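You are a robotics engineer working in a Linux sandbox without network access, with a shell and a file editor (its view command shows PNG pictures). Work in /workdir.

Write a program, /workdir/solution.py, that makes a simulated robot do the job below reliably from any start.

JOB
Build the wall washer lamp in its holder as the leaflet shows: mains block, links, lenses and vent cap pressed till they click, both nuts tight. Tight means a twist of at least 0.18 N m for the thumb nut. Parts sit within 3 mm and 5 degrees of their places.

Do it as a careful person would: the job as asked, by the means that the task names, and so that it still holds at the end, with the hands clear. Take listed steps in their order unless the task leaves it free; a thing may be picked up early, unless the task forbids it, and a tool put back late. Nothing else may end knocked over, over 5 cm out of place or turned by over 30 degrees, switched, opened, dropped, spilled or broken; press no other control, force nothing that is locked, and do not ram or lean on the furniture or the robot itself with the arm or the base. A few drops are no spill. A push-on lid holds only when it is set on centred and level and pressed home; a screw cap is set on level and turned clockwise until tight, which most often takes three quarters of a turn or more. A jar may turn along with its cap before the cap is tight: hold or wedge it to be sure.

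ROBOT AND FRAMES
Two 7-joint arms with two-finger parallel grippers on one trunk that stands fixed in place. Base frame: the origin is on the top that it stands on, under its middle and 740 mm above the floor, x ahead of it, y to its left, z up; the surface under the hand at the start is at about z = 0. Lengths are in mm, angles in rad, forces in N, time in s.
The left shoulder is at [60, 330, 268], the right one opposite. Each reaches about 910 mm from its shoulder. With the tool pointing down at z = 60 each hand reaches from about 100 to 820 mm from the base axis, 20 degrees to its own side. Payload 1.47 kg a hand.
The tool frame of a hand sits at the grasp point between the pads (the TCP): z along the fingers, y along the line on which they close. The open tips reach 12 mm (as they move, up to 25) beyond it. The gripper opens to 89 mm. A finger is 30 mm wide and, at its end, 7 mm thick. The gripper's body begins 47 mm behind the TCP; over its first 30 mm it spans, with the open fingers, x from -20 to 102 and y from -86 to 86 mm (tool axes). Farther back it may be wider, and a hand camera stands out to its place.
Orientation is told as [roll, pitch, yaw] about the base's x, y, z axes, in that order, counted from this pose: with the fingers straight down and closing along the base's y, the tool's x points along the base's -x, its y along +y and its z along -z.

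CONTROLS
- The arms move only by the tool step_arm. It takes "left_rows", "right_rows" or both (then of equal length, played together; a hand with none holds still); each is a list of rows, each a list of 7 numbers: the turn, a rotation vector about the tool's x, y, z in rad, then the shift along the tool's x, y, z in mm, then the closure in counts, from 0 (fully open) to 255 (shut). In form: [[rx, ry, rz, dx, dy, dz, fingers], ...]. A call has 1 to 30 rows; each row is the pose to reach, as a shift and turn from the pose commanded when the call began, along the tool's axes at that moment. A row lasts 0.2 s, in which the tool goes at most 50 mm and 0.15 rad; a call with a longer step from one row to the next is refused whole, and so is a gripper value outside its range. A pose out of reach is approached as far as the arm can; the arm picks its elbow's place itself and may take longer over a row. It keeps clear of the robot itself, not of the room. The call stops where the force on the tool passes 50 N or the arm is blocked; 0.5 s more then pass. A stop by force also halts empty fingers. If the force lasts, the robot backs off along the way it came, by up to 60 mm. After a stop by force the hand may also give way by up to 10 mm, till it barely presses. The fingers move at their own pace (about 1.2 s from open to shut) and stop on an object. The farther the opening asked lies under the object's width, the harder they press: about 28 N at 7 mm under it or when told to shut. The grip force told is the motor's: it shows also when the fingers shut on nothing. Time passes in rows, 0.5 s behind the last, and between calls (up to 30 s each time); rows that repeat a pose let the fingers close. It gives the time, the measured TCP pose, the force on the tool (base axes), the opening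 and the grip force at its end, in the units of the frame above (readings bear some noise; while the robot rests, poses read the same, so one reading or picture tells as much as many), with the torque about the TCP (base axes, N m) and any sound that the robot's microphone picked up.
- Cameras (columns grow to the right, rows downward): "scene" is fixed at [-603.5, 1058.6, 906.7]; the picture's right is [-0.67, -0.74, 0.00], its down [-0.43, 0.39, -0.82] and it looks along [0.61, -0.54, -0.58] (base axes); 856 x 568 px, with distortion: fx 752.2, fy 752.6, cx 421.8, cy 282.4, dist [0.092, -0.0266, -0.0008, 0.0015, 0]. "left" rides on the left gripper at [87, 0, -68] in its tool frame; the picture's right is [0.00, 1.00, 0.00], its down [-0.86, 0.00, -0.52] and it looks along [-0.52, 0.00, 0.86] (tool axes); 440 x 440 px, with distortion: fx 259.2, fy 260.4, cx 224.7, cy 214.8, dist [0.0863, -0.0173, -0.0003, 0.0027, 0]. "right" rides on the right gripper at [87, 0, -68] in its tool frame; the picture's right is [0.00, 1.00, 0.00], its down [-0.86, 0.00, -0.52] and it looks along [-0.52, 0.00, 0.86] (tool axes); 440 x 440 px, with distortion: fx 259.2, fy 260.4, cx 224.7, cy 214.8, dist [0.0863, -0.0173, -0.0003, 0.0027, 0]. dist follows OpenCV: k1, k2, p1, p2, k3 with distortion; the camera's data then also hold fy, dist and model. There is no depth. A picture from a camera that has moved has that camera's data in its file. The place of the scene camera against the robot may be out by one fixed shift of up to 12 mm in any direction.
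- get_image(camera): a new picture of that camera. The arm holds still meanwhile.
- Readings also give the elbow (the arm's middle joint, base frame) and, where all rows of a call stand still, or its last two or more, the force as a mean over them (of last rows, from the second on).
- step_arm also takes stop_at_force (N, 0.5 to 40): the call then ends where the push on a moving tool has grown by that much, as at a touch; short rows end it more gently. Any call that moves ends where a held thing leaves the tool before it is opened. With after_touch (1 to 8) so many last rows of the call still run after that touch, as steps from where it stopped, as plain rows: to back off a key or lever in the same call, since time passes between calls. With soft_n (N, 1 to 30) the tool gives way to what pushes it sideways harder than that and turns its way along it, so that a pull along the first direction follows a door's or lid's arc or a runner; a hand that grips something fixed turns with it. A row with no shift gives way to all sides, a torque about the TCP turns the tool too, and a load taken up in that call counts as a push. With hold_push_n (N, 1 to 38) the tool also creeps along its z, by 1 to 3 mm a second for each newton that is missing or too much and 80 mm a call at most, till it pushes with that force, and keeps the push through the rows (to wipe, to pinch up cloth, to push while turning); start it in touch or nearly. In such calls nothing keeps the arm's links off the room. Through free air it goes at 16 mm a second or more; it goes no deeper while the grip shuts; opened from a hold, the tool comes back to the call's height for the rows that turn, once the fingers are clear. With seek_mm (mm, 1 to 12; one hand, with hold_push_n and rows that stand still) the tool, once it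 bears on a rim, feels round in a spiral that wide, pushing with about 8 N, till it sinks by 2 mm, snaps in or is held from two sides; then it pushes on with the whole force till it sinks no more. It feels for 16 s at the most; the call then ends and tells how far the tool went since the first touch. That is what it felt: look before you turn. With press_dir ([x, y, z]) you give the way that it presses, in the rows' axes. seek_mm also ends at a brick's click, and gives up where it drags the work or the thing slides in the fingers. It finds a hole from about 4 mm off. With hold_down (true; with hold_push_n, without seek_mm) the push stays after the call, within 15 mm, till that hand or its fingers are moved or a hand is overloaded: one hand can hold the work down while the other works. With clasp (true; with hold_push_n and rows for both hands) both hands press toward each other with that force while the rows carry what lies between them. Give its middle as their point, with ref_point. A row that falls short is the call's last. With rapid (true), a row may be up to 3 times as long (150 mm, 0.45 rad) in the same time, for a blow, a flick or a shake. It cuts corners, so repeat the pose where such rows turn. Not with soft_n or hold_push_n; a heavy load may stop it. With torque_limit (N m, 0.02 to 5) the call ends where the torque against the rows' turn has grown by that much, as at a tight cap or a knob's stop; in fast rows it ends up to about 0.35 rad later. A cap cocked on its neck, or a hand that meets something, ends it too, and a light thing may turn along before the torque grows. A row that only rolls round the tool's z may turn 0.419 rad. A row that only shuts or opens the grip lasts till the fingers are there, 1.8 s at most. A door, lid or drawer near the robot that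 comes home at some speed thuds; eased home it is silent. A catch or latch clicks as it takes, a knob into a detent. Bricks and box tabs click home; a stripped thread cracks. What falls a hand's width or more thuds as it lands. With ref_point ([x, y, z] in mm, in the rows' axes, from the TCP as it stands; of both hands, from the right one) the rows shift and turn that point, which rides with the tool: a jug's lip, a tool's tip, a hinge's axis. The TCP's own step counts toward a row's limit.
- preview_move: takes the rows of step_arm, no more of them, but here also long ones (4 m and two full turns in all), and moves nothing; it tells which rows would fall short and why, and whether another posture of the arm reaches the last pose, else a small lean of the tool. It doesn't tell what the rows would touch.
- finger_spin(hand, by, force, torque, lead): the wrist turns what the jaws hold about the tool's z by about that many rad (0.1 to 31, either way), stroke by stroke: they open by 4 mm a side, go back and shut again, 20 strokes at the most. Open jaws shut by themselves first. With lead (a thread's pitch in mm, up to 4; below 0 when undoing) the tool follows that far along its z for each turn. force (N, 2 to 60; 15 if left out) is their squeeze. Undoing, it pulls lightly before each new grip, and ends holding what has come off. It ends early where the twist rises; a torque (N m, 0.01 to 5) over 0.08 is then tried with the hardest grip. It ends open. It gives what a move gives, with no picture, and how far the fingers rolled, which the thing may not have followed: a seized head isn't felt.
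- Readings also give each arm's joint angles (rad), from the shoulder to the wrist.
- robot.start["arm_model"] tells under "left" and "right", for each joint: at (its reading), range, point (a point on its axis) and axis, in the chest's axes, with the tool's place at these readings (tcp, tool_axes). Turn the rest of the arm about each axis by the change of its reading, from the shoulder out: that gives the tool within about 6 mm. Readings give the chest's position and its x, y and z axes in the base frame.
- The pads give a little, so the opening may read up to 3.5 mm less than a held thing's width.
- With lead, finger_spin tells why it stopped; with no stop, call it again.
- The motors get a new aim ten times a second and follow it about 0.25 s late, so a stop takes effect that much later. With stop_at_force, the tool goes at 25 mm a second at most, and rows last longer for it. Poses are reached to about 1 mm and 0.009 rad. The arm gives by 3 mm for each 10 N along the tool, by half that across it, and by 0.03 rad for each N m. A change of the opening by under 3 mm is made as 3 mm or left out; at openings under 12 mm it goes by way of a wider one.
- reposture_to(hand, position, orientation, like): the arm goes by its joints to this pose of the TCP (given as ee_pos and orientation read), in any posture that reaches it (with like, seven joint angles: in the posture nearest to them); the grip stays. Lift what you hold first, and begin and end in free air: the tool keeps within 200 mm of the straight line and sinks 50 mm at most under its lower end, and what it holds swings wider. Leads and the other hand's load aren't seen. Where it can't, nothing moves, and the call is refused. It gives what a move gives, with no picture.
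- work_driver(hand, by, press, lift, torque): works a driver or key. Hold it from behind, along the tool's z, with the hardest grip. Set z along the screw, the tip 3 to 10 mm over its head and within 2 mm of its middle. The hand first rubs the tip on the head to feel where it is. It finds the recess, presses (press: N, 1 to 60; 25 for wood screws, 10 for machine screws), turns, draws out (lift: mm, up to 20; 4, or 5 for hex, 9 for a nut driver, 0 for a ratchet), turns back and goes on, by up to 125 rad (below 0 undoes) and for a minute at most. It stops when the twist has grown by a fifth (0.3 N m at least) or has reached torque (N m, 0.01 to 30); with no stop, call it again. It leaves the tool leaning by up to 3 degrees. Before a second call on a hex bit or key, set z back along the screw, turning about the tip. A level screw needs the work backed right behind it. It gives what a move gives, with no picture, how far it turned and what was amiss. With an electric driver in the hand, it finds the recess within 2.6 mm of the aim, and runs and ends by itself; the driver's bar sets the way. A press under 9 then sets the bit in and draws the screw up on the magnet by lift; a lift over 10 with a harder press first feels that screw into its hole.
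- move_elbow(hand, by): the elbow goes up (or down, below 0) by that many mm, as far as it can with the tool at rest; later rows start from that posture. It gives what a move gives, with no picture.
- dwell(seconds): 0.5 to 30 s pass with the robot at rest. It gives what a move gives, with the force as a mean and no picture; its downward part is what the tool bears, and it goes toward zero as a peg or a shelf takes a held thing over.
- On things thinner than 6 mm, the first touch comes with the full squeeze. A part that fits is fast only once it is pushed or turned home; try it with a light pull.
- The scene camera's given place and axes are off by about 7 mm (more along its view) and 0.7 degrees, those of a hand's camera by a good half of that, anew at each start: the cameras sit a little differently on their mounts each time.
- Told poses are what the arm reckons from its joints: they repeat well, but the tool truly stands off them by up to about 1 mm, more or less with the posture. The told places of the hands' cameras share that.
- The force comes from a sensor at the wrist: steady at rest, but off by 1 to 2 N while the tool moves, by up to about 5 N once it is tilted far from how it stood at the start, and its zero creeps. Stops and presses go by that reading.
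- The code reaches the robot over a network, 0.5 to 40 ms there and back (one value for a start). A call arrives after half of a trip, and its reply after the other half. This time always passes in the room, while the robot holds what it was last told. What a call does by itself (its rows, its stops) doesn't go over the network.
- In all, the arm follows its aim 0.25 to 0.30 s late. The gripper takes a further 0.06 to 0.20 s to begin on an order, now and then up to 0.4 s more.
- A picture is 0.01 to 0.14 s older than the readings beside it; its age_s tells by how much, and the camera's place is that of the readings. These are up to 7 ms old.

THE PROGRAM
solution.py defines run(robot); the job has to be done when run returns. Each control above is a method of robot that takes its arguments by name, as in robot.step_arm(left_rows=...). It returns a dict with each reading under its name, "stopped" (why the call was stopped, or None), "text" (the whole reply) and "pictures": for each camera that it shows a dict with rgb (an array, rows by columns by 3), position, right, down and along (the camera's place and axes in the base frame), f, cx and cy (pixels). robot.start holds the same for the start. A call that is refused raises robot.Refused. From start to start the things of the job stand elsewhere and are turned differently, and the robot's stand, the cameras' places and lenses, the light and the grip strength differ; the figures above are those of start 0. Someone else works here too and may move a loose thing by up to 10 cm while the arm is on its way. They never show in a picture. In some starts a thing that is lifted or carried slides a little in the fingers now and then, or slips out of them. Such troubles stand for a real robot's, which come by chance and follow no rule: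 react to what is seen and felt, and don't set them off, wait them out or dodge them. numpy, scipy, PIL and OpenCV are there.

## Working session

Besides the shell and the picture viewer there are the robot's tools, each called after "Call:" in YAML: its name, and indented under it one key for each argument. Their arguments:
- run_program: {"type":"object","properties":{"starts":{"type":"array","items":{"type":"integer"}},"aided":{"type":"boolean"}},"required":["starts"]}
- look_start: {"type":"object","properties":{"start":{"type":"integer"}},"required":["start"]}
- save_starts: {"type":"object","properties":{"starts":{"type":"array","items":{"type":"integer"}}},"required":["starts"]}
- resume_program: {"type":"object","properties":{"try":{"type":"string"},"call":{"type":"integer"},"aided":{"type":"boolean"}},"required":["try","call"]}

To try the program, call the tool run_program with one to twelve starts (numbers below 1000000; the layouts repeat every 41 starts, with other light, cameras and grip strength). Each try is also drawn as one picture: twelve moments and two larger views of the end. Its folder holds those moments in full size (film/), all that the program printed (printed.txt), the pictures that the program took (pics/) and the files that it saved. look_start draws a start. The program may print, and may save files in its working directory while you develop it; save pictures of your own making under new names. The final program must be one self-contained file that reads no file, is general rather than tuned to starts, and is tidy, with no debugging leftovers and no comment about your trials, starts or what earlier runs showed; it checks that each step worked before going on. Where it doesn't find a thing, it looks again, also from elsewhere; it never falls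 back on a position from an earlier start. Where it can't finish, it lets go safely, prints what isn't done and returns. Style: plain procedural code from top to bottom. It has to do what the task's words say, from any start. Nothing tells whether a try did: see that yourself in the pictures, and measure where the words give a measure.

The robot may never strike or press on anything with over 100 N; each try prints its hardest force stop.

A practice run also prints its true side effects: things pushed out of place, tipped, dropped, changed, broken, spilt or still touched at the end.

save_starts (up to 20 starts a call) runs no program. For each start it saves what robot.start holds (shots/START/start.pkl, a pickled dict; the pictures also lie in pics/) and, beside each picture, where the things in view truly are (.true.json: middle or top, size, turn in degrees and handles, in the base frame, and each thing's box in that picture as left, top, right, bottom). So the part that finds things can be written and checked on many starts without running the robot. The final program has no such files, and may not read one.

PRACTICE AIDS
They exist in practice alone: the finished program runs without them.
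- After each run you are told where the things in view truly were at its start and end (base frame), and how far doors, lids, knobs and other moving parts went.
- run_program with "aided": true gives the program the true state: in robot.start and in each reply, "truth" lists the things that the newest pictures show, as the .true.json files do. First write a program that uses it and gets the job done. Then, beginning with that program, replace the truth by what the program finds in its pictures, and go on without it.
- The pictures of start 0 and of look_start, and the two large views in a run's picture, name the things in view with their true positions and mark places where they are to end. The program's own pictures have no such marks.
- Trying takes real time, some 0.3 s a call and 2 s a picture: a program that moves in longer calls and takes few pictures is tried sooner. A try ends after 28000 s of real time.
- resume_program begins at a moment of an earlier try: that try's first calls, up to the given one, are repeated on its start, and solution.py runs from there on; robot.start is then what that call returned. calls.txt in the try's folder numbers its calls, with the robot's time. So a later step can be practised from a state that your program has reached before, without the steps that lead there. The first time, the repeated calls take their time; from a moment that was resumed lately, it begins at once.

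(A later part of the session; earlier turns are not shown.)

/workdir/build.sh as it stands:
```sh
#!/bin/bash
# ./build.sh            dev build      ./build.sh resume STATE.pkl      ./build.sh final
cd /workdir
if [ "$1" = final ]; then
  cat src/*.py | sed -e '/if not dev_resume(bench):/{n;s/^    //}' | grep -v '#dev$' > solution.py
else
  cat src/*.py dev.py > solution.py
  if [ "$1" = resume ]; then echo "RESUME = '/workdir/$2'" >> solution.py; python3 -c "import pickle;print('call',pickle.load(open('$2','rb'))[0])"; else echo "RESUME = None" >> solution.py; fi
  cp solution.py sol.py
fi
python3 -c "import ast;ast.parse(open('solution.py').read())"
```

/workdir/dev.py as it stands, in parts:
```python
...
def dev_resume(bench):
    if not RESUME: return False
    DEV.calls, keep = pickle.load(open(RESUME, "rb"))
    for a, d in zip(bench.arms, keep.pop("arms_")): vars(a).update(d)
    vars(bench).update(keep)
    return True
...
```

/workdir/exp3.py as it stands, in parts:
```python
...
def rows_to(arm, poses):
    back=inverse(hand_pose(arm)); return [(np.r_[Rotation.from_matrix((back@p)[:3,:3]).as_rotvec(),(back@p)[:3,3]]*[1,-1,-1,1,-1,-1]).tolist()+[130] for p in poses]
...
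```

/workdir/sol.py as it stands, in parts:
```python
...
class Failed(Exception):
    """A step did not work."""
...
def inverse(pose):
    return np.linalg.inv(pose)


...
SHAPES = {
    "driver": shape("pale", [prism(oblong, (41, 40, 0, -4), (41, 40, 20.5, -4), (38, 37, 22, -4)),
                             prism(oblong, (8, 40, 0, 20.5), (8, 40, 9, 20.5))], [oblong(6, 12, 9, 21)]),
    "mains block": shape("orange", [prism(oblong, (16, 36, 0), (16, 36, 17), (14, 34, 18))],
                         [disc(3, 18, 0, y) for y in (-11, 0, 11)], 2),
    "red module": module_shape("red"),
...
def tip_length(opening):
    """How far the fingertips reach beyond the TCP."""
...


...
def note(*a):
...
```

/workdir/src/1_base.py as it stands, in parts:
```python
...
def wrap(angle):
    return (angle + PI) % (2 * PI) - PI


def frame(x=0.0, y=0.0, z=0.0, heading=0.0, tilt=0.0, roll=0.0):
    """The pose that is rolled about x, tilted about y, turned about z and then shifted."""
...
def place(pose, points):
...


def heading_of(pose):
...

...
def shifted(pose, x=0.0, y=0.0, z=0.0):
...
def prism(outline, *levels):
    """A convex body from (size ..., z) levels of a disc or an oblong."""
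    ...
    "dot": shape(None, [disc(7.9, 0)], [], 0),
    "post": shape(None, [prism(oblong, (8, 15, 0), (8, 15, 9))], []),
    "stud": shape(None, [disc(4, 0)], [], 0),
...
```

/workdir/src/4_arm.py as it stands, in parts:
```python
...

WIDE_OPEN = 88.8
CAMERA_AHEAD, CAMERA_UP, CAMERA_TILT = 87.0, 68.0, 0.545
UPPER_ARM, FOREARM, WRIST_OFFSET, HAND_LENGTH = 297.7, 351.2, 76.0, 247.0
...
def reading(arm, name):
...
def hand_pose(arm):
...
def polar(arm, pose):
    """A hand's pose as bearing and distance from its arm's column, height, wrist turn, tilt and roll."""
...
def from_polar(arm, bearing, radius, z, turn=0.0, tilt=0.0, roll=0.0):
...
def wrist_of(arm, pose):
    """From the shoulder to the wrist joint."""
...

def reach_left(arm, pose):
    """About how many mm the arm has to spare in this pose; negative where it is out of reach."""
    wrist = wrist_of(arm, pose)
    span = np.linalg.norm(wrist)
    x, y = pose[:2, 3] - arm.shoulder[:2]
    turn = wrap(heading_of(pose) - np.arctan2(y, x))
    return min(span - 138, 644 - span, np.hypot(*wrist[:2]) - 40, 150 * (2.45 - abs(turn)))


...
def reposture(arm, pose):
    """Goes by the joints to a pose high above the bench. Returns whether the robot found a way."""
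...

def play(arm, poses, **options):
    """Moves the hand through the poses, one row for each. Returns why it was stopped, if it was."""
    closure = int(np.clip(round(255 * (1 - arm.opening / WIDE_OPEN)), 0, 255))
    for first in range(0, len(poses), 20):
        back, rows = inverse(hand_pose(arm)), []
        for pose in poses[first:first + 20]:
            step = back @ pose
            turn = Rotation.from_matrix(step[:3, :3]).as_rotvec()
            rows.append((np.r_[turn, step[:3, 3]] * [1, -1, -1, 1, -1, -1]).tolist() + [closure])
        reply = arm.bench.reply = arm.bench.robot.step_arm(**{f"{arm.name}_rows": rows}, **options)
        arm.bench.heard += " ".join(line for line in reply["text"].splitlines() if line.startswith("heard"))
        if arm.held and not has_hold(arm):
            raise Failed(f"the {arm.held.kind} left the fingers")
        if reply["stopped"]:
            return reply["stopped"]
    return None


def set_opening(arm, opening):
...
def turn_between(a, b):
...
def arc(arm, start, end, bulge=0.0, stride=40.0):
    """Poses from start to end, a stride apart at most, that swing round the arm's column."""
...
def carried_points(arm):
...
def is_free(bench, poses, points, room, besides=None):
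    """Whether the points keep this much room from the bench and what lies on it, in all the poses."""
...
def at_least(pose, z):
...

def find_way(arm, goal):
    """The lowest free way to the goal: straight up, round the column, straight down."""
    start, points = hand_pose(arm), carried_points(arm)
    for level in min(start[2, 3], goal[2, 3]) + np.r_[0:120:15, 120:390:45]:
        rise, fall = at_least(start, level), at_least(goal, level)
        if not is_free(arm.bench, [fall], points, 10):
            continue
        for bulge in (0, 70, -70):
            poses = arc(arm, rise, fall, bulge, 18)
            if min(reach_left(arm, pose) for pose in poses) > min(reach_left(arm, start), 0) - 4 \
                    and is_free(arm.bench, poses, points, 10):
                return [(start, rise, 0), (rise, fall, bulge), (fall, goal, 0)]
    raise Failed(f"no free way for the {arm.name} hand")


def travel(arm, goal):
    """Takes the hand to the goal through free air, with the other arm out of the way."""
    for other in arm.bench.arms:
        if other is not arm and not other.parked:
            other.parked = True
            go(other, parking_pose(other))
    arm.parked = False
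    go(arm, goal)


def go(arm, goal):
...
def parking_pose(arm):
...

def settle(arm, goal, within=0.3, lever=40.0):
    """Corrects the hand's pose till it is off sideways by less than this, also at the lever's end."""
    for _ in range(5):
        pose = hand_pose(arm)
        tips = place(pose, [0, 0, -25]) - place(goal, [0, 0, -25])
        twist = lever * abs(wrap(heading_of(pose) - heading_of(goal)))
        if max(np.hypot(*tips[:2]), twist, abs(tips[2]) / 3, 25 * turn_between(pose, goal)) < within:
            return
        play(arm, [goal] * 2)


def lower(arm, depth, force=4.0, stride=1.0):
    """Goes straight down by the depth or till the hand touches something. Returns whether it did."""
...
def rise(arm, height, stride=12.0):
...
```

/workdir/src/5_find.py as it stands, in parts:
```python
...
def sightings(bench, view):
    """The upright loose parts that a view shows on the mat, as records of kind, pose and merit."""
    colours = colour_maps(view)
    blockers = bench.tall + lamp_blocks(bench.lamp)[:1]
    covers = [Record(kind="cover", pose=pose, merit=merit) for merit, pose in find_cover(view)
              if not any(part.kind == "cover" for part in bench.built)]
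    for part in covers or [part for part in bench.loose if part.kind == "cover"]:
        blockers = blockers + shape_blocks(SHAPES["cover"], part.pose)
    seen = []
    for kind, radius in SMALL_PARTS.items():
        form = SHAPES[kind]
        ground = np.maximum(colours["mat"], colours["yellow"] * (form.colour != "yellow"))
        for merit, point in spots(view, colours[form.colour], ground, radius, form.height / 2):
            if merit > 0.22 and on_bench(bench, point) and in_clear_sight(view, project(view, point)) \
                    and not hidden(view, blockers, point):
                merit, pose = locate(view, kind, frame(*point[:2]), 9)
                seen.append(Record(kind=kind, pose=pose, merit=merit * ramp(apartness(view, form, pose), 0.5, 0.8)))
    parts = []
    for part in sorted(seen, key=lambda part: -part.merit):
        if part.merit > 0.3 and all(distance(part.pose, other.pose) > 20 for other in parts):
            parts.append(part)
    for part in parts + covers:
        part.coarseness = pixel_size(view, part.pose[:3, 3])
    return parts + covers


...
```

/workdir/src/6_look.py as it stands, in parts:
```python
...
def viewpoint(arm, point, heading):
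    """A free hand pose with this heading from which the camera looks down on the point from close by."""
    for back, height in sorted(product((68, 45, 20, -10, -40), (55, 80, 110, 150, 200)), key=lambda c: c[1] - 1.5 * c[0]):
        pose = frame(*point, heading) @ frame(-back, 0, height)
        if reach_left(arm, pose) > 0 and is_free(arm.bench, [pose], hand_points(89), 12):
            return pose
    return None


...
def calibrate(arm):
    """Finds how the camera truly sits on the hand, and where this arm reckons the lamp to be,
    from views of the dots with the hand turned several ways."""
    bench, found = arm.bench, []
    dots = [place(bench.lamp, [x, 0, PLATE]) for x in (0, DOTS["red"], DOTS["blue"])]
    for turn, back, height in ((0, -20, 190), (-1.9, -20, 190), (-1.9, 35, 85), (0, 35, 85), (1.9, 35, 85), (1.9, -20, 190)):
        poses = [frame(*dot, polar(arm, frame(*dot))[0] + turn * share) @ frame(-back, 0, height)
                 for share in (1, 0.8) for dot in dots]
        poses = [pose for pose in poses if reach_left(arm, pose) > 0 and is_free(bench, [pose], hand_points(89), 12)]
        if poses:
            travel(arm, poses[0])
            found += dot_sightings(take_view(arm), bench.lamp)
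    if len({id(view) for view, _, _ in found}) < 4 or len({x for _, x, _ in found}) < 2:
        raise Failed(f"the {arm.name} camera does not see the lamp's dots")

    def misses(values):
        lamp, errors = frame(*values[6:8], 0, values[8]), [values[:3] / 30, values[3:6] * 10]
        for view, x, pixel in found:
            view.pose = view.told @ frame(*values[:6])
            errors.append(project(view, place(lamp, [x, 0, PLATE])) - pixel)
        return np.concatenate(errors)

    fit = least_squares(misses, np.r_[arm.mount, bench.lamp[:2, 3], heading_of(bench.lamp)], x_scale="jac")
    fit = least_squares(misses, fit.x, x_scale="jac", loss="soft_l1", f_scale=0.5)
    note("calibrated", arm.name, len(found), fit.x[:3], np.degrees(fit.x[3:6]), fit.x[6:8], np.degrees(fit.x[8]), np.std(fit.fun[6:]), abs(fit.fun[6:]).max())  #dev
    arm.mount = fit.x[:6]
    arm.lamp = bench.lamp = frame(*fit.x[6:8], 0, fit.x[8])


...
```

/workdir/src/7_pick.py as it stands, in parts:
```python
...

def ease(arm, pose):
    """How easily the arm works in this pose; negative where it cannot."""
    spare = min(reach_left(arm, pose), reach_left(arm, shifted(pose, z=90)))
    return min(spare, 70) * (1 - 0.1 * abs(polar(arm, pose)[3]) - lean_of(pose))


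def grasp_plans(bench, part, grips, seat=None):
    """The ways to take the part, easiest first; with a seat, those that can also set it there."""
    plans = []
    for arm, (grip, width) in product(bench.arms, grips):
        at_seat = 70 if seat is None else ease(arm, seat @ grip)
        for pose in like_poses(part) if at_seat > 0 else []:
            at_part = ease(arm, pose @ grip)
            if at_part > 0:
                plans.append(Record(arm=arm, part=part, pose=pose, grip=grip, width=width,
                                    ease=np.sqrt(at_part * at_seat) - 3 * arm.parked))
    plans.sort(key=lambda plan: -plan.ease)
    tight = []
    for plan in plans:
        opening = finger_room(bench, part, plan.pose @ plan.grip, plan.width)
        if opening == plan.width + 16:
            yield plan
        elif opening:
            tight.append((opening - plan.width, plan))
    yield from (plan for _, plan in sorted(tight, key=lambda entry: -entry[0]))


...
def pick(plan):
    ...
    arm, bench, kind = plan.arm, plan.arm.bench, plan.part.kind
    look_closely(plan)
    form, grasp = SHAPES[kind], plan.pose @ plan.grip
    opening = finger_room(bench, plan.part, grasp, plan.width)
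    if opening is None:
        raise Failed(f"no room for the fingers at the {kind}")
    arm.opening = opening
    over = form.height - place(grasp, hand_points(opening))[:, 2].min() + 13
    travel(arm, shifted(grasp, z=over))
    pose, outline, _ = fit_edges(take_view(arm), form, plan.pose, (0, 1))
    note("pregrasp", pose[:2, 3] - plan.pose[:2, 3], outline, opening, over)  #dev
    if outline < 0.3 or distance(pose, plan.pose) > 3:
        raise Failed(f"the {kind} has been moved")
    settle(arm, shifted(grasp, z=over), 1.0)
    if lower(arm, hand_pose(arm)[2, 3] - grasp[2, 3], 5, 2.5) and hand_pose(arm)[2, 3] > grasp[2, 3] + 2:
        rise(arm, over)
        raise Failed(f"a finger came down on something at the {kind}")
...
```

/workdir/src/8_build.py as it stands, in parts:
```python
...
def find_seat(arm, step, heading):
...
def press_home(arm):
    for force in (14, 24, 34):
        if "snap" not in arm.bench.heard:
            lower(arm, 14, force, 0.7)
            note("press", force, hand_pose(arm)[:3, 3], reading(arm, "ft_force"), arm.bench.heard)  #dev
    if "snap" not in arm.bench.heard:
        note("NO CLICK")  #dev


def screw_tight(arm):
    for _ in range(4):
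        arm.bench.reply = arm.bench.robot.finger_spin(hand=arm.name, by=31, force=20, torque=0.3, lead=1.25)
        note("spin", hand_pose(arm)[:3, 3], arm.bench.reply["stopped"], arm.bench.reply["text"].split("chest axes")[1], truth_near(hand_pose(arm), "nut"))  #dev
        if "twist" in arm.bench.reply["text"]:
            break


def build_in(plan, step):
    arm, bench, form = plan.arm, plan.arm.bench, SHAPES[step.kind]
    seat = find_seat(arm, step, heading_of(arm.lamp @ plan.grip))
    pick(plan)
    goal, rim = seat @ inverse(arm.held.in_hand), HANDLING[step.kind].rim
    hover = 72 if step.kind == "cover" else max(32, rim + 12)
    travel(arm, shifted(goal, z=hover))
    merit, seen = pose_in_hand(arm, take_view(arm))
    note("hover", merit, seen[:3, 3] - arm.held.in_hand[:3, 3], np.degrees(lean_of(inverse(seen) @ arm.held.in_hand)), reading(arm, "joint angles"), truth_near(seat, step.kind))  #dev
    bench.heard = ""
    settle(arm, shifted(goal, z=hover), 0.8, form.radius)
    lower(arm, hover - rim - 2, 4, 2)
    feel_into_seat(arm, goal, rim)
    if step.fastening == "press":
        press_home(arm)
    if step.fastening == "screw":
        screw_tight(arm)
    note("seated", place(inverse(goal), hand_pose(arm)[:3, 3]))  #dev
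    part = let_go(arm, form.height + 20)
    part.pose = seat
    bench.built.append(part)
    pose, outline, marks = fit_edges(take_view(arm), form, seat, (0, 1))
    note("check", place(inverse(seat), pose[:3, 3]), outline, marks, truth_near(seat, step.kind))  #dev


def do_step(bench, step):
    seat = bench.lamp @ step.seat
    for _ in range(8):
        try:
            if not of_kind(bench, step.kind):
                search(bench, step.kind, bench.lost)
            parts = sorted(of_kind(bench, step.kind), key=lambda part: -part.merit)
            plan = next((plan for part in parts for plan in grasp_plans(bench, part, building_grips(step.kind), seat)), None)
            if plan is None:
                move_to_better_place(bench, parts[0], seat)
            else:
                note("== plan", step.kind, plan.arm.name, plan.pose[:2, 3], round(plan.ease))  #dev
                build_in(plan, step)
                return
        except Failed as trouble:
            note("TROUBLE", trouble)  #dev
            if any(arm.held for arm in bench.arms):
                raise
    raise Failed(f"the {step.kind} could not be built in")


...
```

```bash
cd /workdir && python3 - <<'E'
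import re
def sub(f,a,b):
    s=open(f).read(); assert s.count(a)==1,(f,a,s.count(a)); open(f,'w').write(s.replace(a,b))
sub('src/4_arm.py','''def reach_left(arm, pose):
    """About how many mm the arm has to spare in this pose; negative where it is out of reach."""
    wrist = wrist_of(arm, pose)
    span = np.linalg.norm(wrist)
    x, y = pose[:2, 3] - arm.shoulder[:2]
    turn = wrap(heading_of(pose) - np.arctan2(y, x))
    return min(span - 138, 644 - span, np.hypot(*wrist[:2]) - 40, 150 * (2.45 - abs(turn)))
''','''def reach_left(arm, pose, nearest=105):
    """About how many mm the arm has to spare in this pose; negative where it is out of reach,
    folds too tightly, or comes too near the mast or the other arm's column."""
    wrist = wrist_of(arm, pose)
    span = np.linalg.norm(wrist)
    x, y = pose[:2, 3] - arm.shoulder[:2]
    turn = wrap(heading_of(pose) - np.arctan2(y, x))
    line = place(pose, [0, 0, HAND_LENGTH])[:2] - arm.shoulder[:2]
    posts = np.array([[0, 0], arm.shoulder[:2] * [1, -1]]) - arm.shoulder[:2]
    apart = np.linalg.norm(posts - np.clip(posts @ line / (line @ line), 0, 1)[:, None] * line, axis=1) - [108, 195]
    return min(span - nearest, 644 - span, np.hypot(*wrist[:2]) - 40, 150 * (2.45 - abs(turn)), *apart)
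''')
sub('src/4_arm.py','''        if not is_free(arm.bench, [fall], points, 10):
            continue''','''        if min(place(pose, points)[:, 2].min() for pose in (rise, fall)) < TRAVEL_HEIGHT \\
                or not is_free(arm.bench, [fall], points, 10):
            continue''')
sub('src/4_arm.py','WIDE_OPEN = 88.8','WIDE_OPEN, TRAVEL_HEIGHT = 88.8, 56.0')
sub('src/4_arm.py','''            go(other, parking_pose(other))
''','''            go(other, parking_pose(other))
            straighten(other)
''')
sub('src/4_arm.py','''def settle(''','''def straighten(arm):
    """Brings the elbow back over the line to the hand, if it has wandered."""
    if abs(reading(arm, "joint angles")[2]) > 0.7:
        bearing, radius = polar(arm, hand_pose(arm))[:2]
        high = from_polar(arm, bearing, np.clip(radius, 300, 420), 330)
        go(arm, high)
        reposture(arm, high)


def settle(''')
sub('src/7_pick.py','''def ease(arm, pose):
    """How easily the arm works in this pose; negative where it cannot."""
    spare = min(reach_left(arm, pose), reach_left(arm, shifted(pose, z=90)))
''','''def ease(arm, pose, nearest=138):
    """How easily the arm works in this pose; negative where it cannot."""
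    spare = min(reach_left(arm, pose, nearest), reach_left(arm, shifted(pose, z=90), nearest))
''')
sub('src/7_pick.py','ease(arm, seat @ grip)','ease(arm, seat @ grip, 105)')
sub('src/6_look.py','''    for back, height in sorted(product((68, 45, 20, -10, -40), (55, 80, 110, 150, 200)), key=lambda c: c[1] - 1.5 * c[0]):
        pose = frame(*point, heading) @ frame(-back, 0, height)
        if reach_left(arm, pose) > 0 and''','''    for back, height in sorted(product((68, 45, 20, -10, -40), (55, 80, 110, 150, 200)), key=lambda c: c[1] - 1.5 * c[0]):
        pose = frame(*point, heading) @ frame(-back, 0, height)
        if reach_left(arm, pose, 138) > 0 and''')
sub('src/6_look.py','poses if reach_left(arm, pose) > 0','poses if reach_left(arm, pose, 138) > 0')
sub('src/5_find.py','part.merit > 0.3 and','part.merit > 0.4 and')
sub('src/8_build.py','''    for force in (14, 24, 34):
        if "snap" not in arm.bench.heard:
            lower(arm, 14, force, 0.7)''','''    for force in (14, 26, 38, 40):
        if "snap" not in arm.bench.heard:
            lower(arm, 26, force, 0.9)''')
sub('src/8_build.py','''    seat = find_seat(arm, step''','''    straighten(arm)
    seat = find_seat(arm, step''')
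sub('src/1_base.py','prism(oblong, (8, 15, 0), (8, 15, 9))','prism(oblong, (10, 16, 0), (10, 16, 9))')
E
./build.sh
```

```text
(no output)
```

Call:
run_program:
  starts: [3]
  aided: true

```text
start 3: the program ran to its end; ended at 363 s after 209 calls; force stops 1, the hardest at 53 N; side effects: none; picture: runs/016_start3/film.png
truly, at the start (base frame, mm): led driver middle [407.0, 311.0, 11.0], turned -146.0 degrees; led module middle [348.0, 237.0, 7.0], turned -173.0 degrees; reflector middle [357.0, -439.0, 10.0], turned -105.0 degrees; led module middle [417.0, 535.0, 7.0], turned -40.0 degrees; reflector middle [261.0, -241.0, 10.0], turned -129.0 degrees; led module middle [205.0, 341.0, 7.0], turned -128.0 degrees; reflector middle [115.0, -102.0, 10.0], turned 149.0 degrees; lamp cover middle [427.0, -19.0, 26.0], turned -89.0 degrees; mains block middle [162.0, 167.0, 9.0], turned -76.0 degrees; collimator lens middle [485.0, -317.0, 8.0], turned -3.0 degrees; bridge link middle [294.0, 394.0, 7.0], turned -170.0 degrees; collimator lens middle [404.0, -338.0, 8.0], turned 129.0 degrees; bridge link middle [494.0, 323.0, 7.0], turned -144.0 degrees; collimator lens middle [195.0, -251.0, 8.0], turned 83.0 degrees; thumb nut middle [396.0, -234.0, 9.0], turned 6.0 degrees; vent cap middle [433.0, -417.0, 8.0], turned -172.0 degrees
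truly, at the end (base frame, mm): led driver middle [285.0, 79.0, 35.0], turned -90.0 degrees; led module middle [285.0, 19.0, 31.0], turned -90.0 degrees; reflector middle [357.0, -439.0, 10.0], turned -105.0 degrees; led module middle [285.0, -43.0, 31.0], turned -90.0 degrees; reflector middle [261.0, -241.0, 10.0], turned -129.0 degrees; led module middle [205.0, 341.0, 7.0], turned -128.0 degrees; reflector middle [115.0, -102.0, 10.0], turned 149.0 degrees; lamp cover middle [427.0, -19.0, 26.0], turned -89.0 degrees; mains block middle [286.0, 124.0, 34.0], turned 89.0 degrees; collimator lens middle [485.0, -317.0, 8.0], turned -3.0 degrees; bridge link middle [294.0, 394.0, 7.0], turned -170.0 degrees; collimator lens middle [404.0, -338.0, 8.0], turned 129.0 degrees; bridge link middle [494.0, 323.0, 7.0], turned -144.0 degrees; collimator lens middle [195.0, -251.0, 8.0], turned 83.0 degrees; thumb nut middle [161.0, -408.0, 9.0], turned -69.0 degrees; thumb nut middle [396.0, -234.0, 9.0], turned 6.0 degrees
Not finished: the blue module could not be built in.
```

```bash
cd /workdir && cut -c1-200 runs/016_start3/log.txt | grep -v "^[0-9]* [0-9]* \(pregrasp\|gripped\|hover\)" | sed -n '8,70p'
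```

```text
76 151 poke 0 [ 0.38 -0.16  4.91] -0.14 [-0.8  1.2 -0.3] [-0.02 -0.09  0.01] 
81 157 poke 1 [0.88 0.04 4.01] 0.38 [ 0.5  0.6 -1.3] [-0.01 -0.01 -0.02] 
88 165 poke 2 [-0.22  0.04 -0.09] -0.14 [-0.3  0.5  0.6] [-0.01 -0.04  0.01] 
88 165 seated [-0.22  0.04 -0.09]
91 167 check [1.07 0.02 0.  ] 0.70 0.49 | T led driver [285.0, 79.0] yaw -90.0 tilt 0 z [24.0, 46.0]
91 167 checkpoint 1 real 95
91 167 relay left [161.29 168.63] [200. 175.] 22.92 36
94 174 looked mains block [161.29 168.63] (([162.17 167.81] 104.33 1.00)) | T mains block [162.0, 167.0] yaw -76.0 tilt 0 z [0.0, 18.0]
106 196 == plan mains block right [199.72 175.02] 25
111 209 gauge pins 0.66 [ 0.78 -1.63  0.  ] 
113 213 looked mains block [199.72 175.02] (([199.74 174.8 ] -2.76 1.00)) | T mains block [200.0, 175.0] yaw -2.0 tilt 0 z [0.0, 18.0]
130 237 poke 0 [-0.1   0.04  8.8 ] -0.25 [-0.2 -0.1 -0.3] [-0.01  0.    0.  ] 
133 240 poke 1 [0.1  0.44 9.2 ] 0.21 [ 0.1 -0.6 -0.1] [0.01 0.01 0.  ] 
140 249 poke 2 [-0.29 -0.16  1.5 ] 0.21 [ 0.  -0.1  0.5] [-0.01  0.03 -0.01] 
141 251 press 14 [284.8 123.5  56. ] [-0.1 -0.7  1.1] 
142 254 press 26 [285.2 124.2  55.8] [-0.2  0.2  1.4] 
144 260 !! step_arm (heard: pop) stopped in row 3 (right hand): the force on the tool passed its limit at 53 N (the readings are from after the stop); the commanded pose is now the measured one
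144 260 press 38 [285.2 125.5  49.2] [-1.4 -4.1  7.2] heard: snapheard: pop
144 260 seated [ 1.91 -0.43 -5.3 ]
147 263 check [ 1.04 -0.29  0.  ] 0.82 0.84 | T mains block [286.0, 124.0] yaw 89.0 tilt 0 z [25.0, 43.0]
147 263 checkpoint 2 real 152
147 263 == plan red module right [348.26 237.35] 65
151 270 gauge dot 0.98 [ 0.94 -0.11  0.  ] 
155 276 looked red module [348.26 237.35] (([347.25 236.93] 6.10 0.89)) | T led module [348.0, 237.0] yaw -173.0 tilt 0 z [0.0, 14.0]
169 298 poke 0 [ 0.08 -0.18 -0.2 ] 0.27 [0.3 0.  0.3] [ 0.02  0.03 -0.01] 
169 298 seated [ 0.08 -0.18 -0.2 ]
172 300 check [-0.75 -0.68  0.  ] 0.93 0.90 | T led module [285.0, 19.0] yaw -90.0 tilt 0 z [24.0, 38.0]
172 300 checkpoint 3 real 173
172 300 == plan green module left [417.35 536.72] 61
177 314 gauge dot 0.98 [0.84 0.18 0.  ] 
179 318 looked green module [417.35 536.72] (([417.31 536.1 ] 139.67 0.82)) | T led module [417.0, 535.0] yaw -40.0 tilt 0 z [0.0, 14.0]
198 349 poke 0 [ 0.58  0.7  -0.1 ] -0.23 [ 0.1  0.8 -0.1] [-0.1   0.05 -0.01] 
198 349 seated [ 0.58  0.7  -0.1 ]
201 351 check [-0.4   0.23  0.  ] 0.90 0.83 | T led module [285.0, -43.0] yaw -90.0 tilt 0 z [24.0, 38.0]
201 351 checkpoint 4 real 202
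201 351 relay left [205.3  342.16] [270. 280.] 29.79 50
202 356 !! step_arm () stopped in row 17 (left hand): the arm was blocked (arm near the robot's body); the commanded pose is now the measured one
202 356 TROUBLE the left hand did not get through (stopped in row 17 (left hand): the arm was blocked (arm near the robot's body); the commanded pose is now the measured one)
202 356 relay left [205.3  342.16] [270. 280.] 29.79 50
203 358 TROUBLE the left hand did not get through (None)
203 358 relay left [205.3  342.16] [270. 280.] 29.79 50
204 359 TROUBLE the left hand did not get through (None)
204 359 relay left [205.3  342.16] [270. 280.] 29.79 50
205 360 TROUBLE the left hand did not get through (None)
205 360 relay left [205.3  342.16] [270. 280.] 29.79 50
206 360 TROUBLE the left hand did not get through (None)
206 360 relay left [205.3  342.16] [270. 280.] 29.79 50
207 361 TROUBLE the left hand did not get through (None)
207 361 relay left [205.3  342.16] [270. 280.] 29.79 50
208 362 TROUBLE the left hand did not get through (None)
208 362 relay left [205.3  342.16] [270. 280.] 29.79 50
209 363 TROUBLE the left hand did not get through (None)
209 363 end real 208
```

```bash
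cd /workdir && cat exp3.py | head -50; head -c 1500 runs/015_start3/log.txt; echo; grep -h -o "preview.*" runs/01[45]*/printed.txt | head -3; tail -c 800 runs/014_start3/log.txt
```

```text
def extra(r): return [l for l in r["text"].split("\n") if not l.startswith(("t:","left","right","chest"))]
def rows_to(arm, poses):
    back=inverse(hand_pose(arm)); return [(np.r_[Rotation.from_matrix((back@p)[:3,:3]).as_rotvec(),(back@p)[:3,3]]*[1,-1,-1,1,-1,-1]).tolist()+[130] for p in poses]
def run(robot):
    robot=Spy(robot)
    b = Record(robot=robot, reply=robot.start, heard="", lamp=None, loose=[], built=[], lost=None, searches=0)
    L,R=b.arms = [make_arm(b, "left", 1), make_arm(b, "right", -1)]
    b.tall = robot_blocks(b.arms)
    for a in b.arms: a.parked=reposture(a,parking_pose(a))
    import re
    def probe(c,be,turn,tilt,rs):
        be=np.radians(be)
        ps=[frame(c[0]+r*np.cos(be),c[1]+r*np.sin(be),4,be+turn,tilt)@frame(0,0,24) for r in rs]
        up=shifted(ps[0],z=150)
        t=robot.preview_move(right_rows=rows_to(R,[shifted(up,60*np.cos(be),60*np.sin(be)),up]+ps))["text"]
        m=re.search(r"\(row (\d+): ([^;]*);( short by [\d.]+)?",t)
        return "all" if not m else "%d(%s)"%(rs[max(int(m.group(1))-3,0)]+(1000 if int(m.group(1))<3 else 0),m.group(2)[-9:])
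    R.opening=44; travel(R,frame(300,-50,250,0.6))
    for be in (0,30,-30,60,-60,90):
        note("pole",be,[(turn,tilt,probe((0,0),be,turn,tilt,list(range(150,55,-5)))) for turn,tilt in ((0,0),(0.8,0),(-0.8,0),(1.57,0),(0,0.26),(0,0.52),(0.8,0.4),(-0.8,0.4))])
    for be in (-30,-90):
        note("other",be,[(turn,tilt,probe((60,330),be,turn,tilt,list(range(200,70,-5)))) for turn,tilt in ((0,0),(0,0.26),(0,0.52),(0.8,0.4),(1.57,0))])
    travel(R,frame(330,-330,250,0.0))
    for be in (0,70):
        note("own",be,[(turn,tilt,probe((60,-330),be,turn,tilt,list(range(200,65,-5)))) for turn,tilt in ((0,0),(0,0.26),(0,0.4),(0,0.52),(0.4,0.52),(0.8,0.4),(0.8,0.52),(-0.8,0.52))])
11 12 pole 0 ((0 0 70(ot's body)) (0.80 0 85(ot's body)) (-0.80 0 80(ot's body)) (1.57 0 100(ot's body)) (0 0.26 all) (0 0.52 all) (0.80 0.40 70(ot's body)) (-0.80 0.40 70(ot's body)))
19 12 pole 30 ((0 0 70(ot's body)) (0.80 0 85(ot's body)) (-0.80 0 85(ot's body)) (1.57 0 100(ot's body)) (0 0.26 all) (0 0.52 all) (0.80 0.40 150(other arm)) (-0.80 0.40 70(ot's body)))
27 12 pole -30 ((0 0 65(ot's body)) (0.80 0 80(ot's body)) (-0.80 0 80(ot's body)) (1.57 0 100(ot's body)) (0 0.26 all) (0 0.52 all) (0.80 0.40 70(ot's body)) (-0.80 0.40 150(ot's body)))
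35 12 pole 60 ((0 0 1150(other arm)) (0.80 0 1150(other arm)) (-0.80 0 1150(other arm)) (1.57 0 1150(other arm)) (0 0.26 1150(other arm)) (0 0.52 1150(other arm)) (0.80 0.40 1150(other arm)) (-0.80 0.40 1150(other arm)))
43 12 pole -60 ((0 0 150(ot's body)) (0.80 0 80(ot's body)) (-0.80 0 1150(ot's body)) (1.57 0 100(ot's body)) (0 0.26 150(ot's body)) (0 0.52 1150(ot's body)) (0.80 0.40 70(ot's body)) (-0.80 0.40 1150(ot's body)))
51 12 pole 90 ((0 0 1150(other arm)) (0.80 0 1150(other arm)) (-0.80 0 1150(other arm)) (1.57 0 1150(other arm)) (0 0.26 1150(other arm)) (0 0.52 1150(other arm)) (0.80 0.40 1150(other arm)) (-0.80 0.40 1150(other arm)))
56 12 other -30 ((0 0 175(other arm)) (0 0.26 105(other arm)) (0 0.52 75(ot's body)) (0.80 0.40 100(other arm)) (1.57 0 175(other arm)))
61 12 other -90 ((0 0 145(other arm)) (0 0.26 200(ot's body)) (0 0.52 200(ot's body)) (0.80 0.40 85(ot's body)) (1.57 0 150(other arm)))
70 16 own
.05  3.15  0.06  1.18 -1.62] [-191.9 -316.   427.2] [ 229.9 -330.   119.5] [ 230.  -330.2  120. ] ()
25 24 q [-0.04 -1.19  0.05  3.15  0.06  1.18 -1.62] [-192.  -315.9  426. ] ()
26 27 go None [ 0.28 -0.08  0.72  2.45  0.07  0.76 -0.65] [  66.1 -292.   562.9] [276.    6.6 119.2] [276.12   6.39 120.  ] ()
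27 28 q [ 0.28 -0.08  0.72  2.45  0.07  0.76 -0.65] [  66.1 -292.   562.9] ()
28 32 go None [-0.46 -0.06 -0.24  2.45 -0.01  0.75 -2.39] [  84.2 -355.9  564. ] [ 367.5 -587.6  118.9] [ 365.94 -587.89  120.  ] ()
29 33 q [-0.46 -0.06 -0.24  2.45 -0.01  0.75 -2.39] [  84.2 -355.9  564. ] ()
30 36 go None [-0.16 -1.21  0.21  3.15  0.21  1.2  -1.74] [-191. -278.  419.] [ 229.5 -331.4  119.5] [ 230.  -330.2  120. ] ()
31 37 q [-0.16 -1.21  0.21  3.15  0.21  1.2  -1.74] [-190.8 -278.   420. ] ()
```

View /workdir/runs/016_start3/film.png

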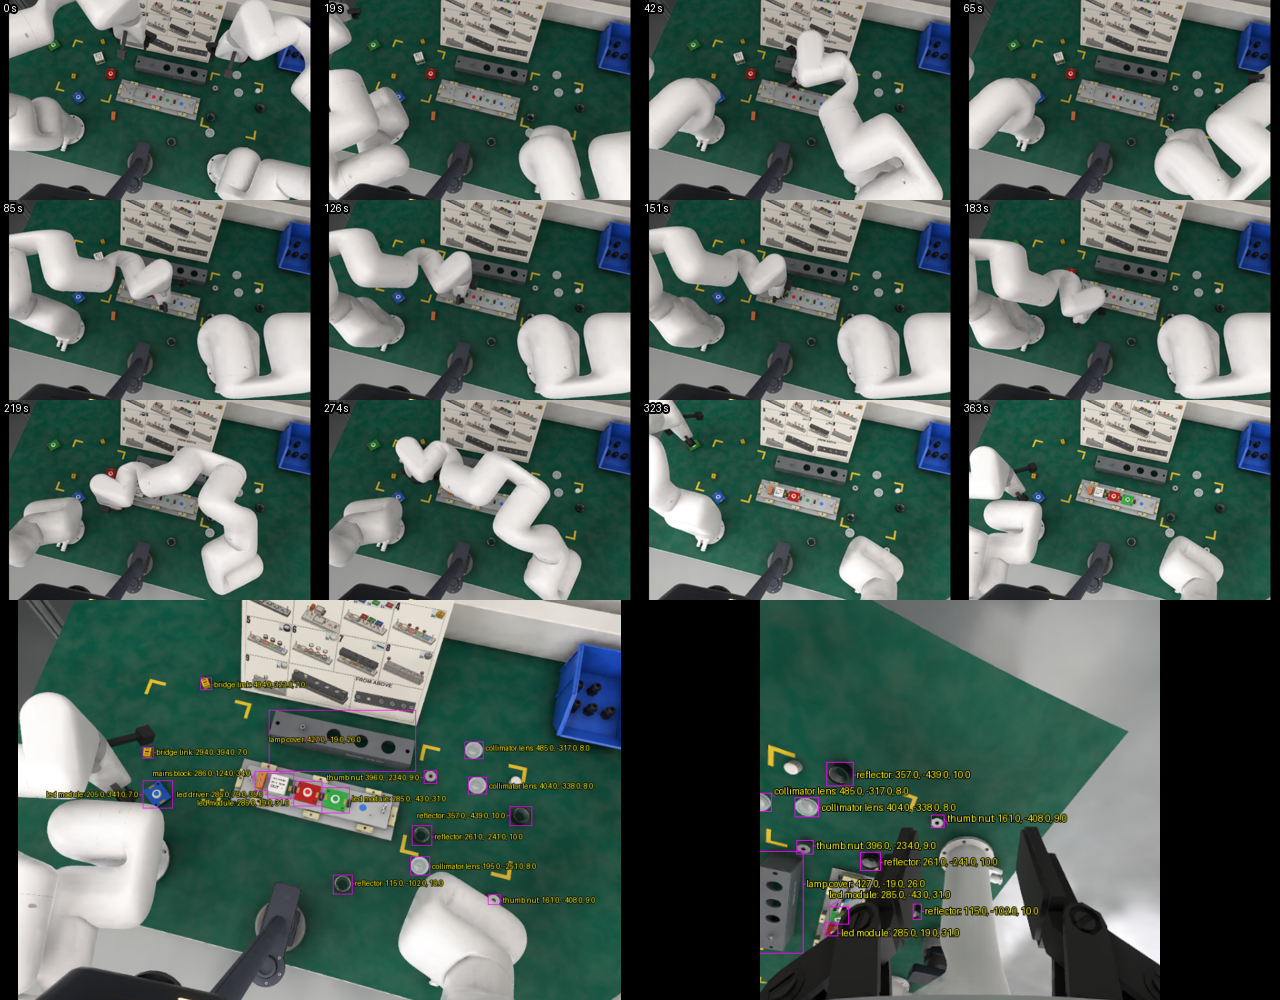

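```bash
cd /workdir && python3 - <<'E'
def sub(f,a,b):
    s=open(f).read(); assert s.count(a)==1,(f,a,s.count(a)); open(f,'w').write(s.replace(a,b))
sub('src/4_arm.py','''def play(arm, poses, **options):
    """Moves the hand through the poses, one row for each. Returns why it was stopped, if it was."""
    closure = int(np.clip(round(255 * (1 - arm.opening / WIDE_OPEN)), 0, 255))
    for first in range(0, len(poses), 20):
        back, rows = inverse(hand_pose(arm)), []
        for pose in poses[first:first + 20]:
            step = back @ pose
            turn = Rotation.from_matrix(step[:3, :3]).as_rotvec()
            rows.append((np.r_[turn, step[:3, 3]] * [1, -1, -1, 1, -1, -1]).tolist() + [closure])
        reply = arm.bench.reply = arm.bench.robot.step_arm(**{f"{arm.name}_rows": rows}, **options)
''','''def rows_to(arm, poses):
    closure = int(np.clip(round(255 * (1 - arm.opening / WIDE_OPEN)), 0, 255))
    steps = inverse(hand_pose(arm)) @ np.array(poses)
    moves = np.c_[Rotation.from_matrix(steps[:, :3, :3]).as_rotvec(), steps[:, :3, 3]] * [1, -1, -1, 1, -1, -1]
    return {f"{arm.name}_rows": [move + [closure] for move in moves.tolist()]}


def can_follow(arm, poses):
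    """Whether the robot itself expects the hand to get through these poses."""
    reply = arm.bench.robot.preview_move(**rows_to(arm, poses))
    if "(row" in reply["text"] or not hasattr(arm, "told"): arm.told = note("preview", list(reply), reply["text"][-500:])  #dev
    return "(row" not in reply["text"]


def play(arm, poses, **options):
    """Moves the hand through the poses, one row for each. Returns why it was stopped, if it was."""
    for first in range(0, len(poses), 30):
        reply = arm.bench.reply = arm.bench.robot.step_arm(**rows_to(arm, poses[first:first + 30]), **options)
''')
sub('src/4_arm.py','''                    and is_free(arm.bench, poses, points, 10):''','''                    and is_free(arm.bench, poses, points, 10) \\
                    and can_follow(arm, [rise] + poses[::len(poses) // 12 + 1] + [fall, goal]):''')
sub('src/6_look.py','(68, 45, 20, -10, -40)','(68, 45, 20, -10, -40, -75, -110)')
sub('src/6_look.py','if reach_left(arm, pose, 138) > 0 and is_free(arm.bench','if reach_left(arm, pose, 138) > 0 and polar(arm, pose)[1] > 195 and is_free(arm.bench')
sub('src/8_build.py','''    for force in (14, 26, 38, 40):
        if "snap" not in arm.bench.heard:
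            lower(arm, 26, force, 0.9)''','''    for force in (12, 20):
        if "snap" not in arm.bench.heard:
            lower(arm, 14, force, 0.7)''')
sub('src/8_build.py','''    if "snap" not in arm.bench.heard:
        note("NO CLICK")  #dev
''','''

def press_with_fingertips(arm, part):
    top = frame(*place(part.pose, [0, 0, SHAPES[part.kind].height + tip_length(0)]), heading_of(hand_pose(arm)))
    set_opening(arm, 0)
    settle(arm, shifted(top, z=10), 0.5)
    lower(arm, 14, 3)
    note("touch", hand_pose(arm)[:3, 3] - top[:3, 3])  #dev
    for force in (20, 30, 40):
        if "snap" not in arm.bench.heard:
            lower(arm, 26, force, 0.9)
            note("tip press", force, hand_pose(arm)[:3, 3] - top[:3, 3], reading(arm, "ft_force"), arm.bench.heard)  #dev
    rise(arm, 30)
    set_opening(arm, WIDE_OPEN)
''')
sub('src/8_build.py','''    bench.built.append(part)
''','''    bench.built.append(part)
    if step.fastening == "press" and "snap" not in bench.heard:
        press_with_fingertips(arm, part)
''')
E
./build.sh resume runs/016_start3/state_01.pkl
```

```text
call 91
```

Call:
resume_program:
  try: "016_start3"
  call: 91
  aided: true

```text
start 3: the program ran to its end; ended at 521 s after 577 calls; force stops 0; side effects: none; picture: runs/017_start3/film.png
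truly, at the start (base frame, mm): led driver middle [407.0, 311.0, 11.0], turned -146.0 degrees; led module middle [348.0, 237.0, 7.0], turned -173.0 degrees; reflector middle [357.0, -439.0, 10.0], turned -105.0 degrees; led module middle [417.0, 535.0, 7.0], turned -40.0 degrees; reflector middle [261.0, -241.0, 10.0], turned -129.0 degrees; led module middle [205.0, 341.0, 7.0], turned -128.0 degrees; reflector middle [115.0, -102.0, 10.0], turned 149.0 degrees; lamp cover middle [427.0, -19.0, 26.0], turned -89.0 degrees; mains block middle [162.0, 167.0, 9.0], turned -76.0 degrees; collimator lens middle [485.0, -317.0, 8.0], turned -3.0 degrees; bridge link middle [294.0, 394.0, 7.0], turned -170.0 degrees; collimator lens middle [404.0, -338.0, 8.0], turned 129.0 degrees; bridge link middle [494.0, 323.0, 7.0], turned -144.0 degrees; collimator lens middle [195.0, -251.0, 8.0], turned 83.0 degrees; thumb nut middle [396.0, -234.0, 9.0], turned 6.0 degrees; vent cap middle [433.0, -417.0, 8.0], turned -172.0 degrees
truly, at the end (base frame, mm): led driver middle [285.0, 81.0, 35.0], turned -90.0 degrees; led module middle [286.0, 20.0, 31.0], turned -91.0 degrees; reflector middle [357.0, -439.0, 10.0], turned -105.0 degrees; led module middle [286.0, -42.0, 31.0], turned -90.0 degrees; reflector middle [261.0, -241.0, 10.0], turned -129.0 degrees; led module middle [285.0, -104.0, 31.0], turned -91.0 degrees; reflector middle [115.0, -102.0, 10.0], turned 149.0 degrees; lamp cover middle [427.0, -19.0, 26.0], turned -89.0 degrees; mains block middle [286.0, 125.0, 33.0], turned 90.0 degrees; collimator lens middle [485.0, -317.0, 8.0], turned -3.0 degrees; bridge link middle [285.0, -11.0, 40.0], turned 91.0 degrees; collimator lens middle [404.0, -338.0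, 8.0], turned 129.0 degrees; bridge link middle [285.0, 51.0, 40.0], turned 90.0 degrees; collimator lens middle [195.0, -251.0, 8.0], turned 83.0 degrees; thumb nut middle [161.0, -408.0, 9.0], turned -69.0 degrees; thumb nut middle [396.0, -234.0, 9.0], turned 6.0 degrees
Not finished: the link could not be built in.
```

```bash
cd /workdir && cut -c1-330 runs/017_start3/log.txt | grep -v "^[0-9]* [0-9]* \(pregrasp\|gripped\|hover\|looked\|checkpoint\|seated\)" | awk '!/preview/ || c++<6' | head -70; grep -c preview runs/017_start3/log.txt
```

```text
91 0 relay left [161.29 168.63] [200. 175.] 22.92 36
92 0 preview (stopped text every row is in reach truth pictures) every row is in reach
109 196 == plan mains block right [200.48 175.13] 26
115 203 preview (stopped text every row is in reach truth pictures) every row is in reach
117 209 gauge pins 0.78 [ 0.82 -1.71  0.  ] 
135 232 poke 0 [-0.17 -0.44  8.8 ] 0.04 [ 0.1 -0.2 -0.1] [0.01 0.03 0.  ] 
142 241 poke 1 [-0.18  0.26  1.2 ] -0.48 [ 0.2 -0.1  0.9] [-0.02  0.    0.  ] 
143 243 press 12 [284.3 123.1  55.8] [-0.1 -0.4  0.9] 
144 247 press 20 [284.3 123.3  55.8] [-0.2 -0.6  1.3] 
150 256 touch [ 0.34 -0.18  0.8 ]
151 258 tip press 20 [0.74 0.22 0.8 ] [ 0.  -0.8  1.6] 
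152 262 tip press 30 [0.94 0.72 0.1 ] [0.2 0.3 0.1] heard: snap
155 266 check [-0.73 -0.48  0.  ] 0.85 0.81 | T mains block [286.0, 125.0] yaw 90.0 tilt 0 z [24.0, 42.0]
155 266 == plan red module right [348.26 237.35] 65
161 272 gauge dot 1.00 [-0.15  0.13  0.  ] 
187 305 poke 0 [ 0.19 -0.03  0.2 ] -0.25 [-0.2 -0.1  0.6] [0.01 0.02 0.  ] 
190 308 check [-0.59 -0.78  0.  ] 0.84 0.88 | T led module [286.0, 20.0] yaw -91.0 tilt 0 z [24.0, 38.0]
190 308 == plan green module left [417.35 536.72] 61
195 318 gauge dot 0.99 [-0.45  0.53  0.  ] 
218 350 poke 0 [-0.28  0.55  0.  ] -0.05 [-0.2  0.6 -0.2] [-0.05  0.03 -0.01] 
221 353 check [-0.22  0.19  0.  ] 0.94 0.77 | T led module [286.0, -42.0] yaw -90.0 tilt 0 z [24.0, 38.0]
221 353 relay left [205.06 341.67] [270. 280.] 29.79 50
239 378 == plan blue module right [270.25 280.51] 33
245 387 gauge dot 0.97 [-0.42  1.32  0.  ] 
264 414 poke 0 [-0.31 -0.04  0.2 ] -0.36 [ 0.1 -0.1  0.4] [ 0.03  0.   -0.01] 
267 416 check [-0.14 -0.82  0.  ] 0.90 0.90 | T led module [285.0, -104.0] yaw -91.0 tilt 0 z [24.0, 38.0]
267 416 == plan link left [494.47 324.04] 62
273 427 gauge post 0.90 [-0.46  0.79  0.  ] 
298 460 poke 0 [ 0.56 -0.21  1.2 ] 0.06 [-0.3  0.5 -0.2] [-0.02 -0.02 -0.01] 
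299 463 press 12 [285.7  46.5  63.9] [-0.9  1.   0.8] 
300 466 press 20 [285.8  46.9  62.9] [-0.6  0.9  0.1] heard: snap
303 468 check [-0.03 -0.33  0.  ] 0.89 1.00 | T bridge link [285.0, 51.0] yaw 90.0 tilt 0 z [33.0, 47.0]
303 468 == plan link left [293.69 395.31] 46
306 470 gauge post 0.92 [0.08 0.66 0.  ] 
327 498 poke 0 [0.11 0.17 1.29] 0.23 [-0.1  0.5  0.3] [-0.02  0.01 -0.01] 
328 500 press 12 [285.7 -16.4  63.1] [-0.9  0.7  1. ] 
329 502 press 20 [285.5 -15.9  61.8] [-0.6  0.8 -2.2] heard: snap
332 505 check [-1.   -0.37  0.  ] 0.87 0.98 | T bridge link [285.0, -11.0] yaw 91.0 tilt 0 z [33.0, 47.0]
332 505 relay left [ 83.57 443.37] [165. 525.] 29.79 20
333 505 preview (stopped text left hand would fall short truth pictures) left hand would fall short: row 11, 12, 13, 14 (row 11: joint 2, 7 at its end (1 is at the shoulder); short by 23.0 mm and 1.885 rad; another posture of the arm reaches the last pose)
334 505 preview (stopped text left hand would fall short truth pictures) left hand would fall short: row 11, 12, 13, 14 (row 11: joint 2, 7 at its end (1 is at the shoulder); short by 27.0 mm and 1.885 rad; another posture of the arm reaches the last pose)
335 505 preview (stopped text left hand would fall short truth pictures) left hand would fall short: row 12, 13, 14 (row 12: joint 2, 7 at its end (1 is at the shoulder); short by 18.0 mm and 1.85 rad; another posture of the arm reaches the last pose)
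336 505 preview (stopped text left hand would fall short truth pictures) left hand would fall short: row 11, 12, 13, 14 (row 11: joint 2, 7 at its end (1 is at the shoulder); short by 22.0 mm and 1.868 rad; another posture of the arm reaches the last pose)
374 505 TROUBLE no free way for the left hand
374 505 relay left [ 83.57 443.37] [165. 525.] 29.79 20
416 505 TROUBLE no free way for the left hand
416 505 relay left [ 83.57 443.37] [165. 525.] 29.79 20
458 505 TROUBLE no free way for the left hand
458 505 relay left [ 83.57 443.37] [165. 525.] 29.79 20
500 505 TROUBLE no free way for the left hand
500 505 relay left [ 83.57 443.37] [165. 525.] 29.79 20
542 505 TROUBLE no free way for the left hand
542 505 relay left [ 83.57 443.37] [165. 525.] 29.79 20
584 505 TROUBLE no free way for the left hand
584 505 relay left [ 83.57 443.37] [165. 525.] 29.79 20
626 505 TROUBLE no free way for the left hand
626 505 relay left [ 83.57 443.37] [165. 525.] 29.79 20
668 505 TROUBLE no free way for the left hand
668 505 end real 430
338
```

```bash
cd /workdir && python3 - <<'E'
s=open('src/4_arm.py').read()
a=s.index('def find_way('); b=s.index('def settle(')
s=s[:a]+'''def free_ways(arm, goal):
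    """Free ways to the goal, lowest first, as legs: straight up, round the column, straight down."""
    start, points = hand_pose(arm), carried_points(arm)
    for level in min(start[2, 3], goal[2, 3]) + np.r_[0:120:15, 120:390:45]:
        rise, fall = at_least(start, level), at_least(goal, level)
        if min(place(pose, points)[:, 2].min() for pose in (rise, fall)) < TRAVEL_HEIGHT \\
                or not is_free(arm.bench, [fall], points, 10):
            continue
        for bulge in (0, 70, -70):
            poses = arc(arm, rise, fall, bulge, 18)
            if min(reach_left(arm, pose) for pose in poses) > min(reach_left(arm, start), 0) - 4 \\
                    and is_free(arm.bench, poses, points, 10):
                yield [(start, rise, 0), (rise, fall, bulge), (fall, goal, 0)]


def go(arm, goal, onward=()):
    """Takes a free way to the goal, if there is one after which the onward poses are in reach too."""
    for legs in islice(free_ways(arm, goal), 3):
        swing = arc(arm, *legs[1])
        if can_follow(arm, [legs[1][0]] + swing[::len(swing) // 16 + 1] + [legs[1][1], goal, *onward]):
            break
    else:
        return False
    for start, end, bulge in legs:
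        if np.linalg.norm(end[:3, 3] - start[:3, 3]) > 0.5 or turn_between(start, end) > 0.01:
            stopped = play(arm, arc(arm, start, end, bulge, 30 if arm.held else 42) + [end])
            if stopped or np.linalg.norm(hand_pose(arm)[:3, 3] - end[:3, 3]) > 6:
                raise Failed(f"the {arm.name} hand did not get through ({stopped})")
    return True


def straighten(arm, bearing):
    """Takes the hand high over the bench at this bearing, with the elbow over the line to it."""
    note("straighten", arm.name, reading(arm, "joint angles"))  #dev
    here = polar(arm, hand_pose(arm))[0]
    if not go(arm, from_polar(arm, here, 320, 330)):
        rise(arm, max(200 - hand_pose(arm)[2, 3], 1))
    for between in np.linspace(here, bearing, int(abs(bearing - here) / 1.3) + 2)[1:]:
        reposture(arm, from_polar(arm, between, 320, 330))


def parking_pose(arm):
    return from_polar(arm, arm.side * 1.15, 320, 330)


def park(arm):
    if not arm.parked and (not go(arm, parking_pose(arm)) or abs(reading(arm, "joint angles")[2]) > 0.3):
        straighten(arm, arm.side * 1.15)
    arm.parked = True


def travel(arm, goal, *onward):
    """Takes the hand to the goal through free air, with the other arm out of the way."""
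    for other in arm.bench.arms:
        if other is not arm:
            park(other)
    arm.parked = False
    bearing, radius = polar(arm, goal)[:2]
    askew = abs(reading(arm, "joint angles")[2]) + abs(bearing - polar(arm, hand_pose(arm))[0]) / 2
    if (radius < 240 and askew > 0.8) or not go(arm, goal, onward):
        straighten(arm, bearing)
        if not go(arm, goal, onward):
            raise Failed(f"the {arm.name} hand has no free way")


'''+s[b:]
open('src/4_arm.py','w').write(s)
def sub(f,a,b):
    s=open(f).read(); assert s.count(a)==1,(f,a,s.count(a)); open(f,'w').write(s.replace(a,b))
sub('src/4_arm.py','''    if "(row" in reply["text"] or not hasattr(arm, "told"): arm.told = note("preview", list(reply), reply["text"][-500:])  #dev
    return "(row" not in reply["text"]''','''    if "fall short" in reply["text"]: note("preview", polar(arm, poses[-1]), reply["text"][-200:])  #dev
    return "fall short" not in reply["text"]''')
sub('src/8_build.py','''    straighten(arm)
''','''    if abs(reading(arm, "joint angles")[2]) > 0.9:
        straighten(arm, polar(arm, arm.lamp)[0])
''')
sub('src/7_pick.py','    travel(arm, shifted(grasp, z=over))','    travel(arm, shifted(grasp, z=over), grasp)')
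sub('src/8_build.py','    travel(arm, shifted(goal, z=hover))','    travel(arm, shifted(goal, z=hover), goal)')
sub('src/8_build.py','    for _ in range(8):','    for _ in range(4):')
sub('dev.py','''    for a, d in zip''','''    note("resumed")
    for a, d in zip''')
E
./build.sh resume runs/017_start3/state_07.pkl; tail -3 runs/017_start3/calls.txt; grep -n "get_image" runs/017_start3/calls.txt | tail -3; grep -c preview runs/017_start3/calls.txt
```

```text
call 332
666 520.4 s preview_move
667 520.5 s preview_move
668 520.5 s preview_move
316:316 480.7 s get_image
320:320 486.9 s get_image
332:332 505.0 s get_image
372
```

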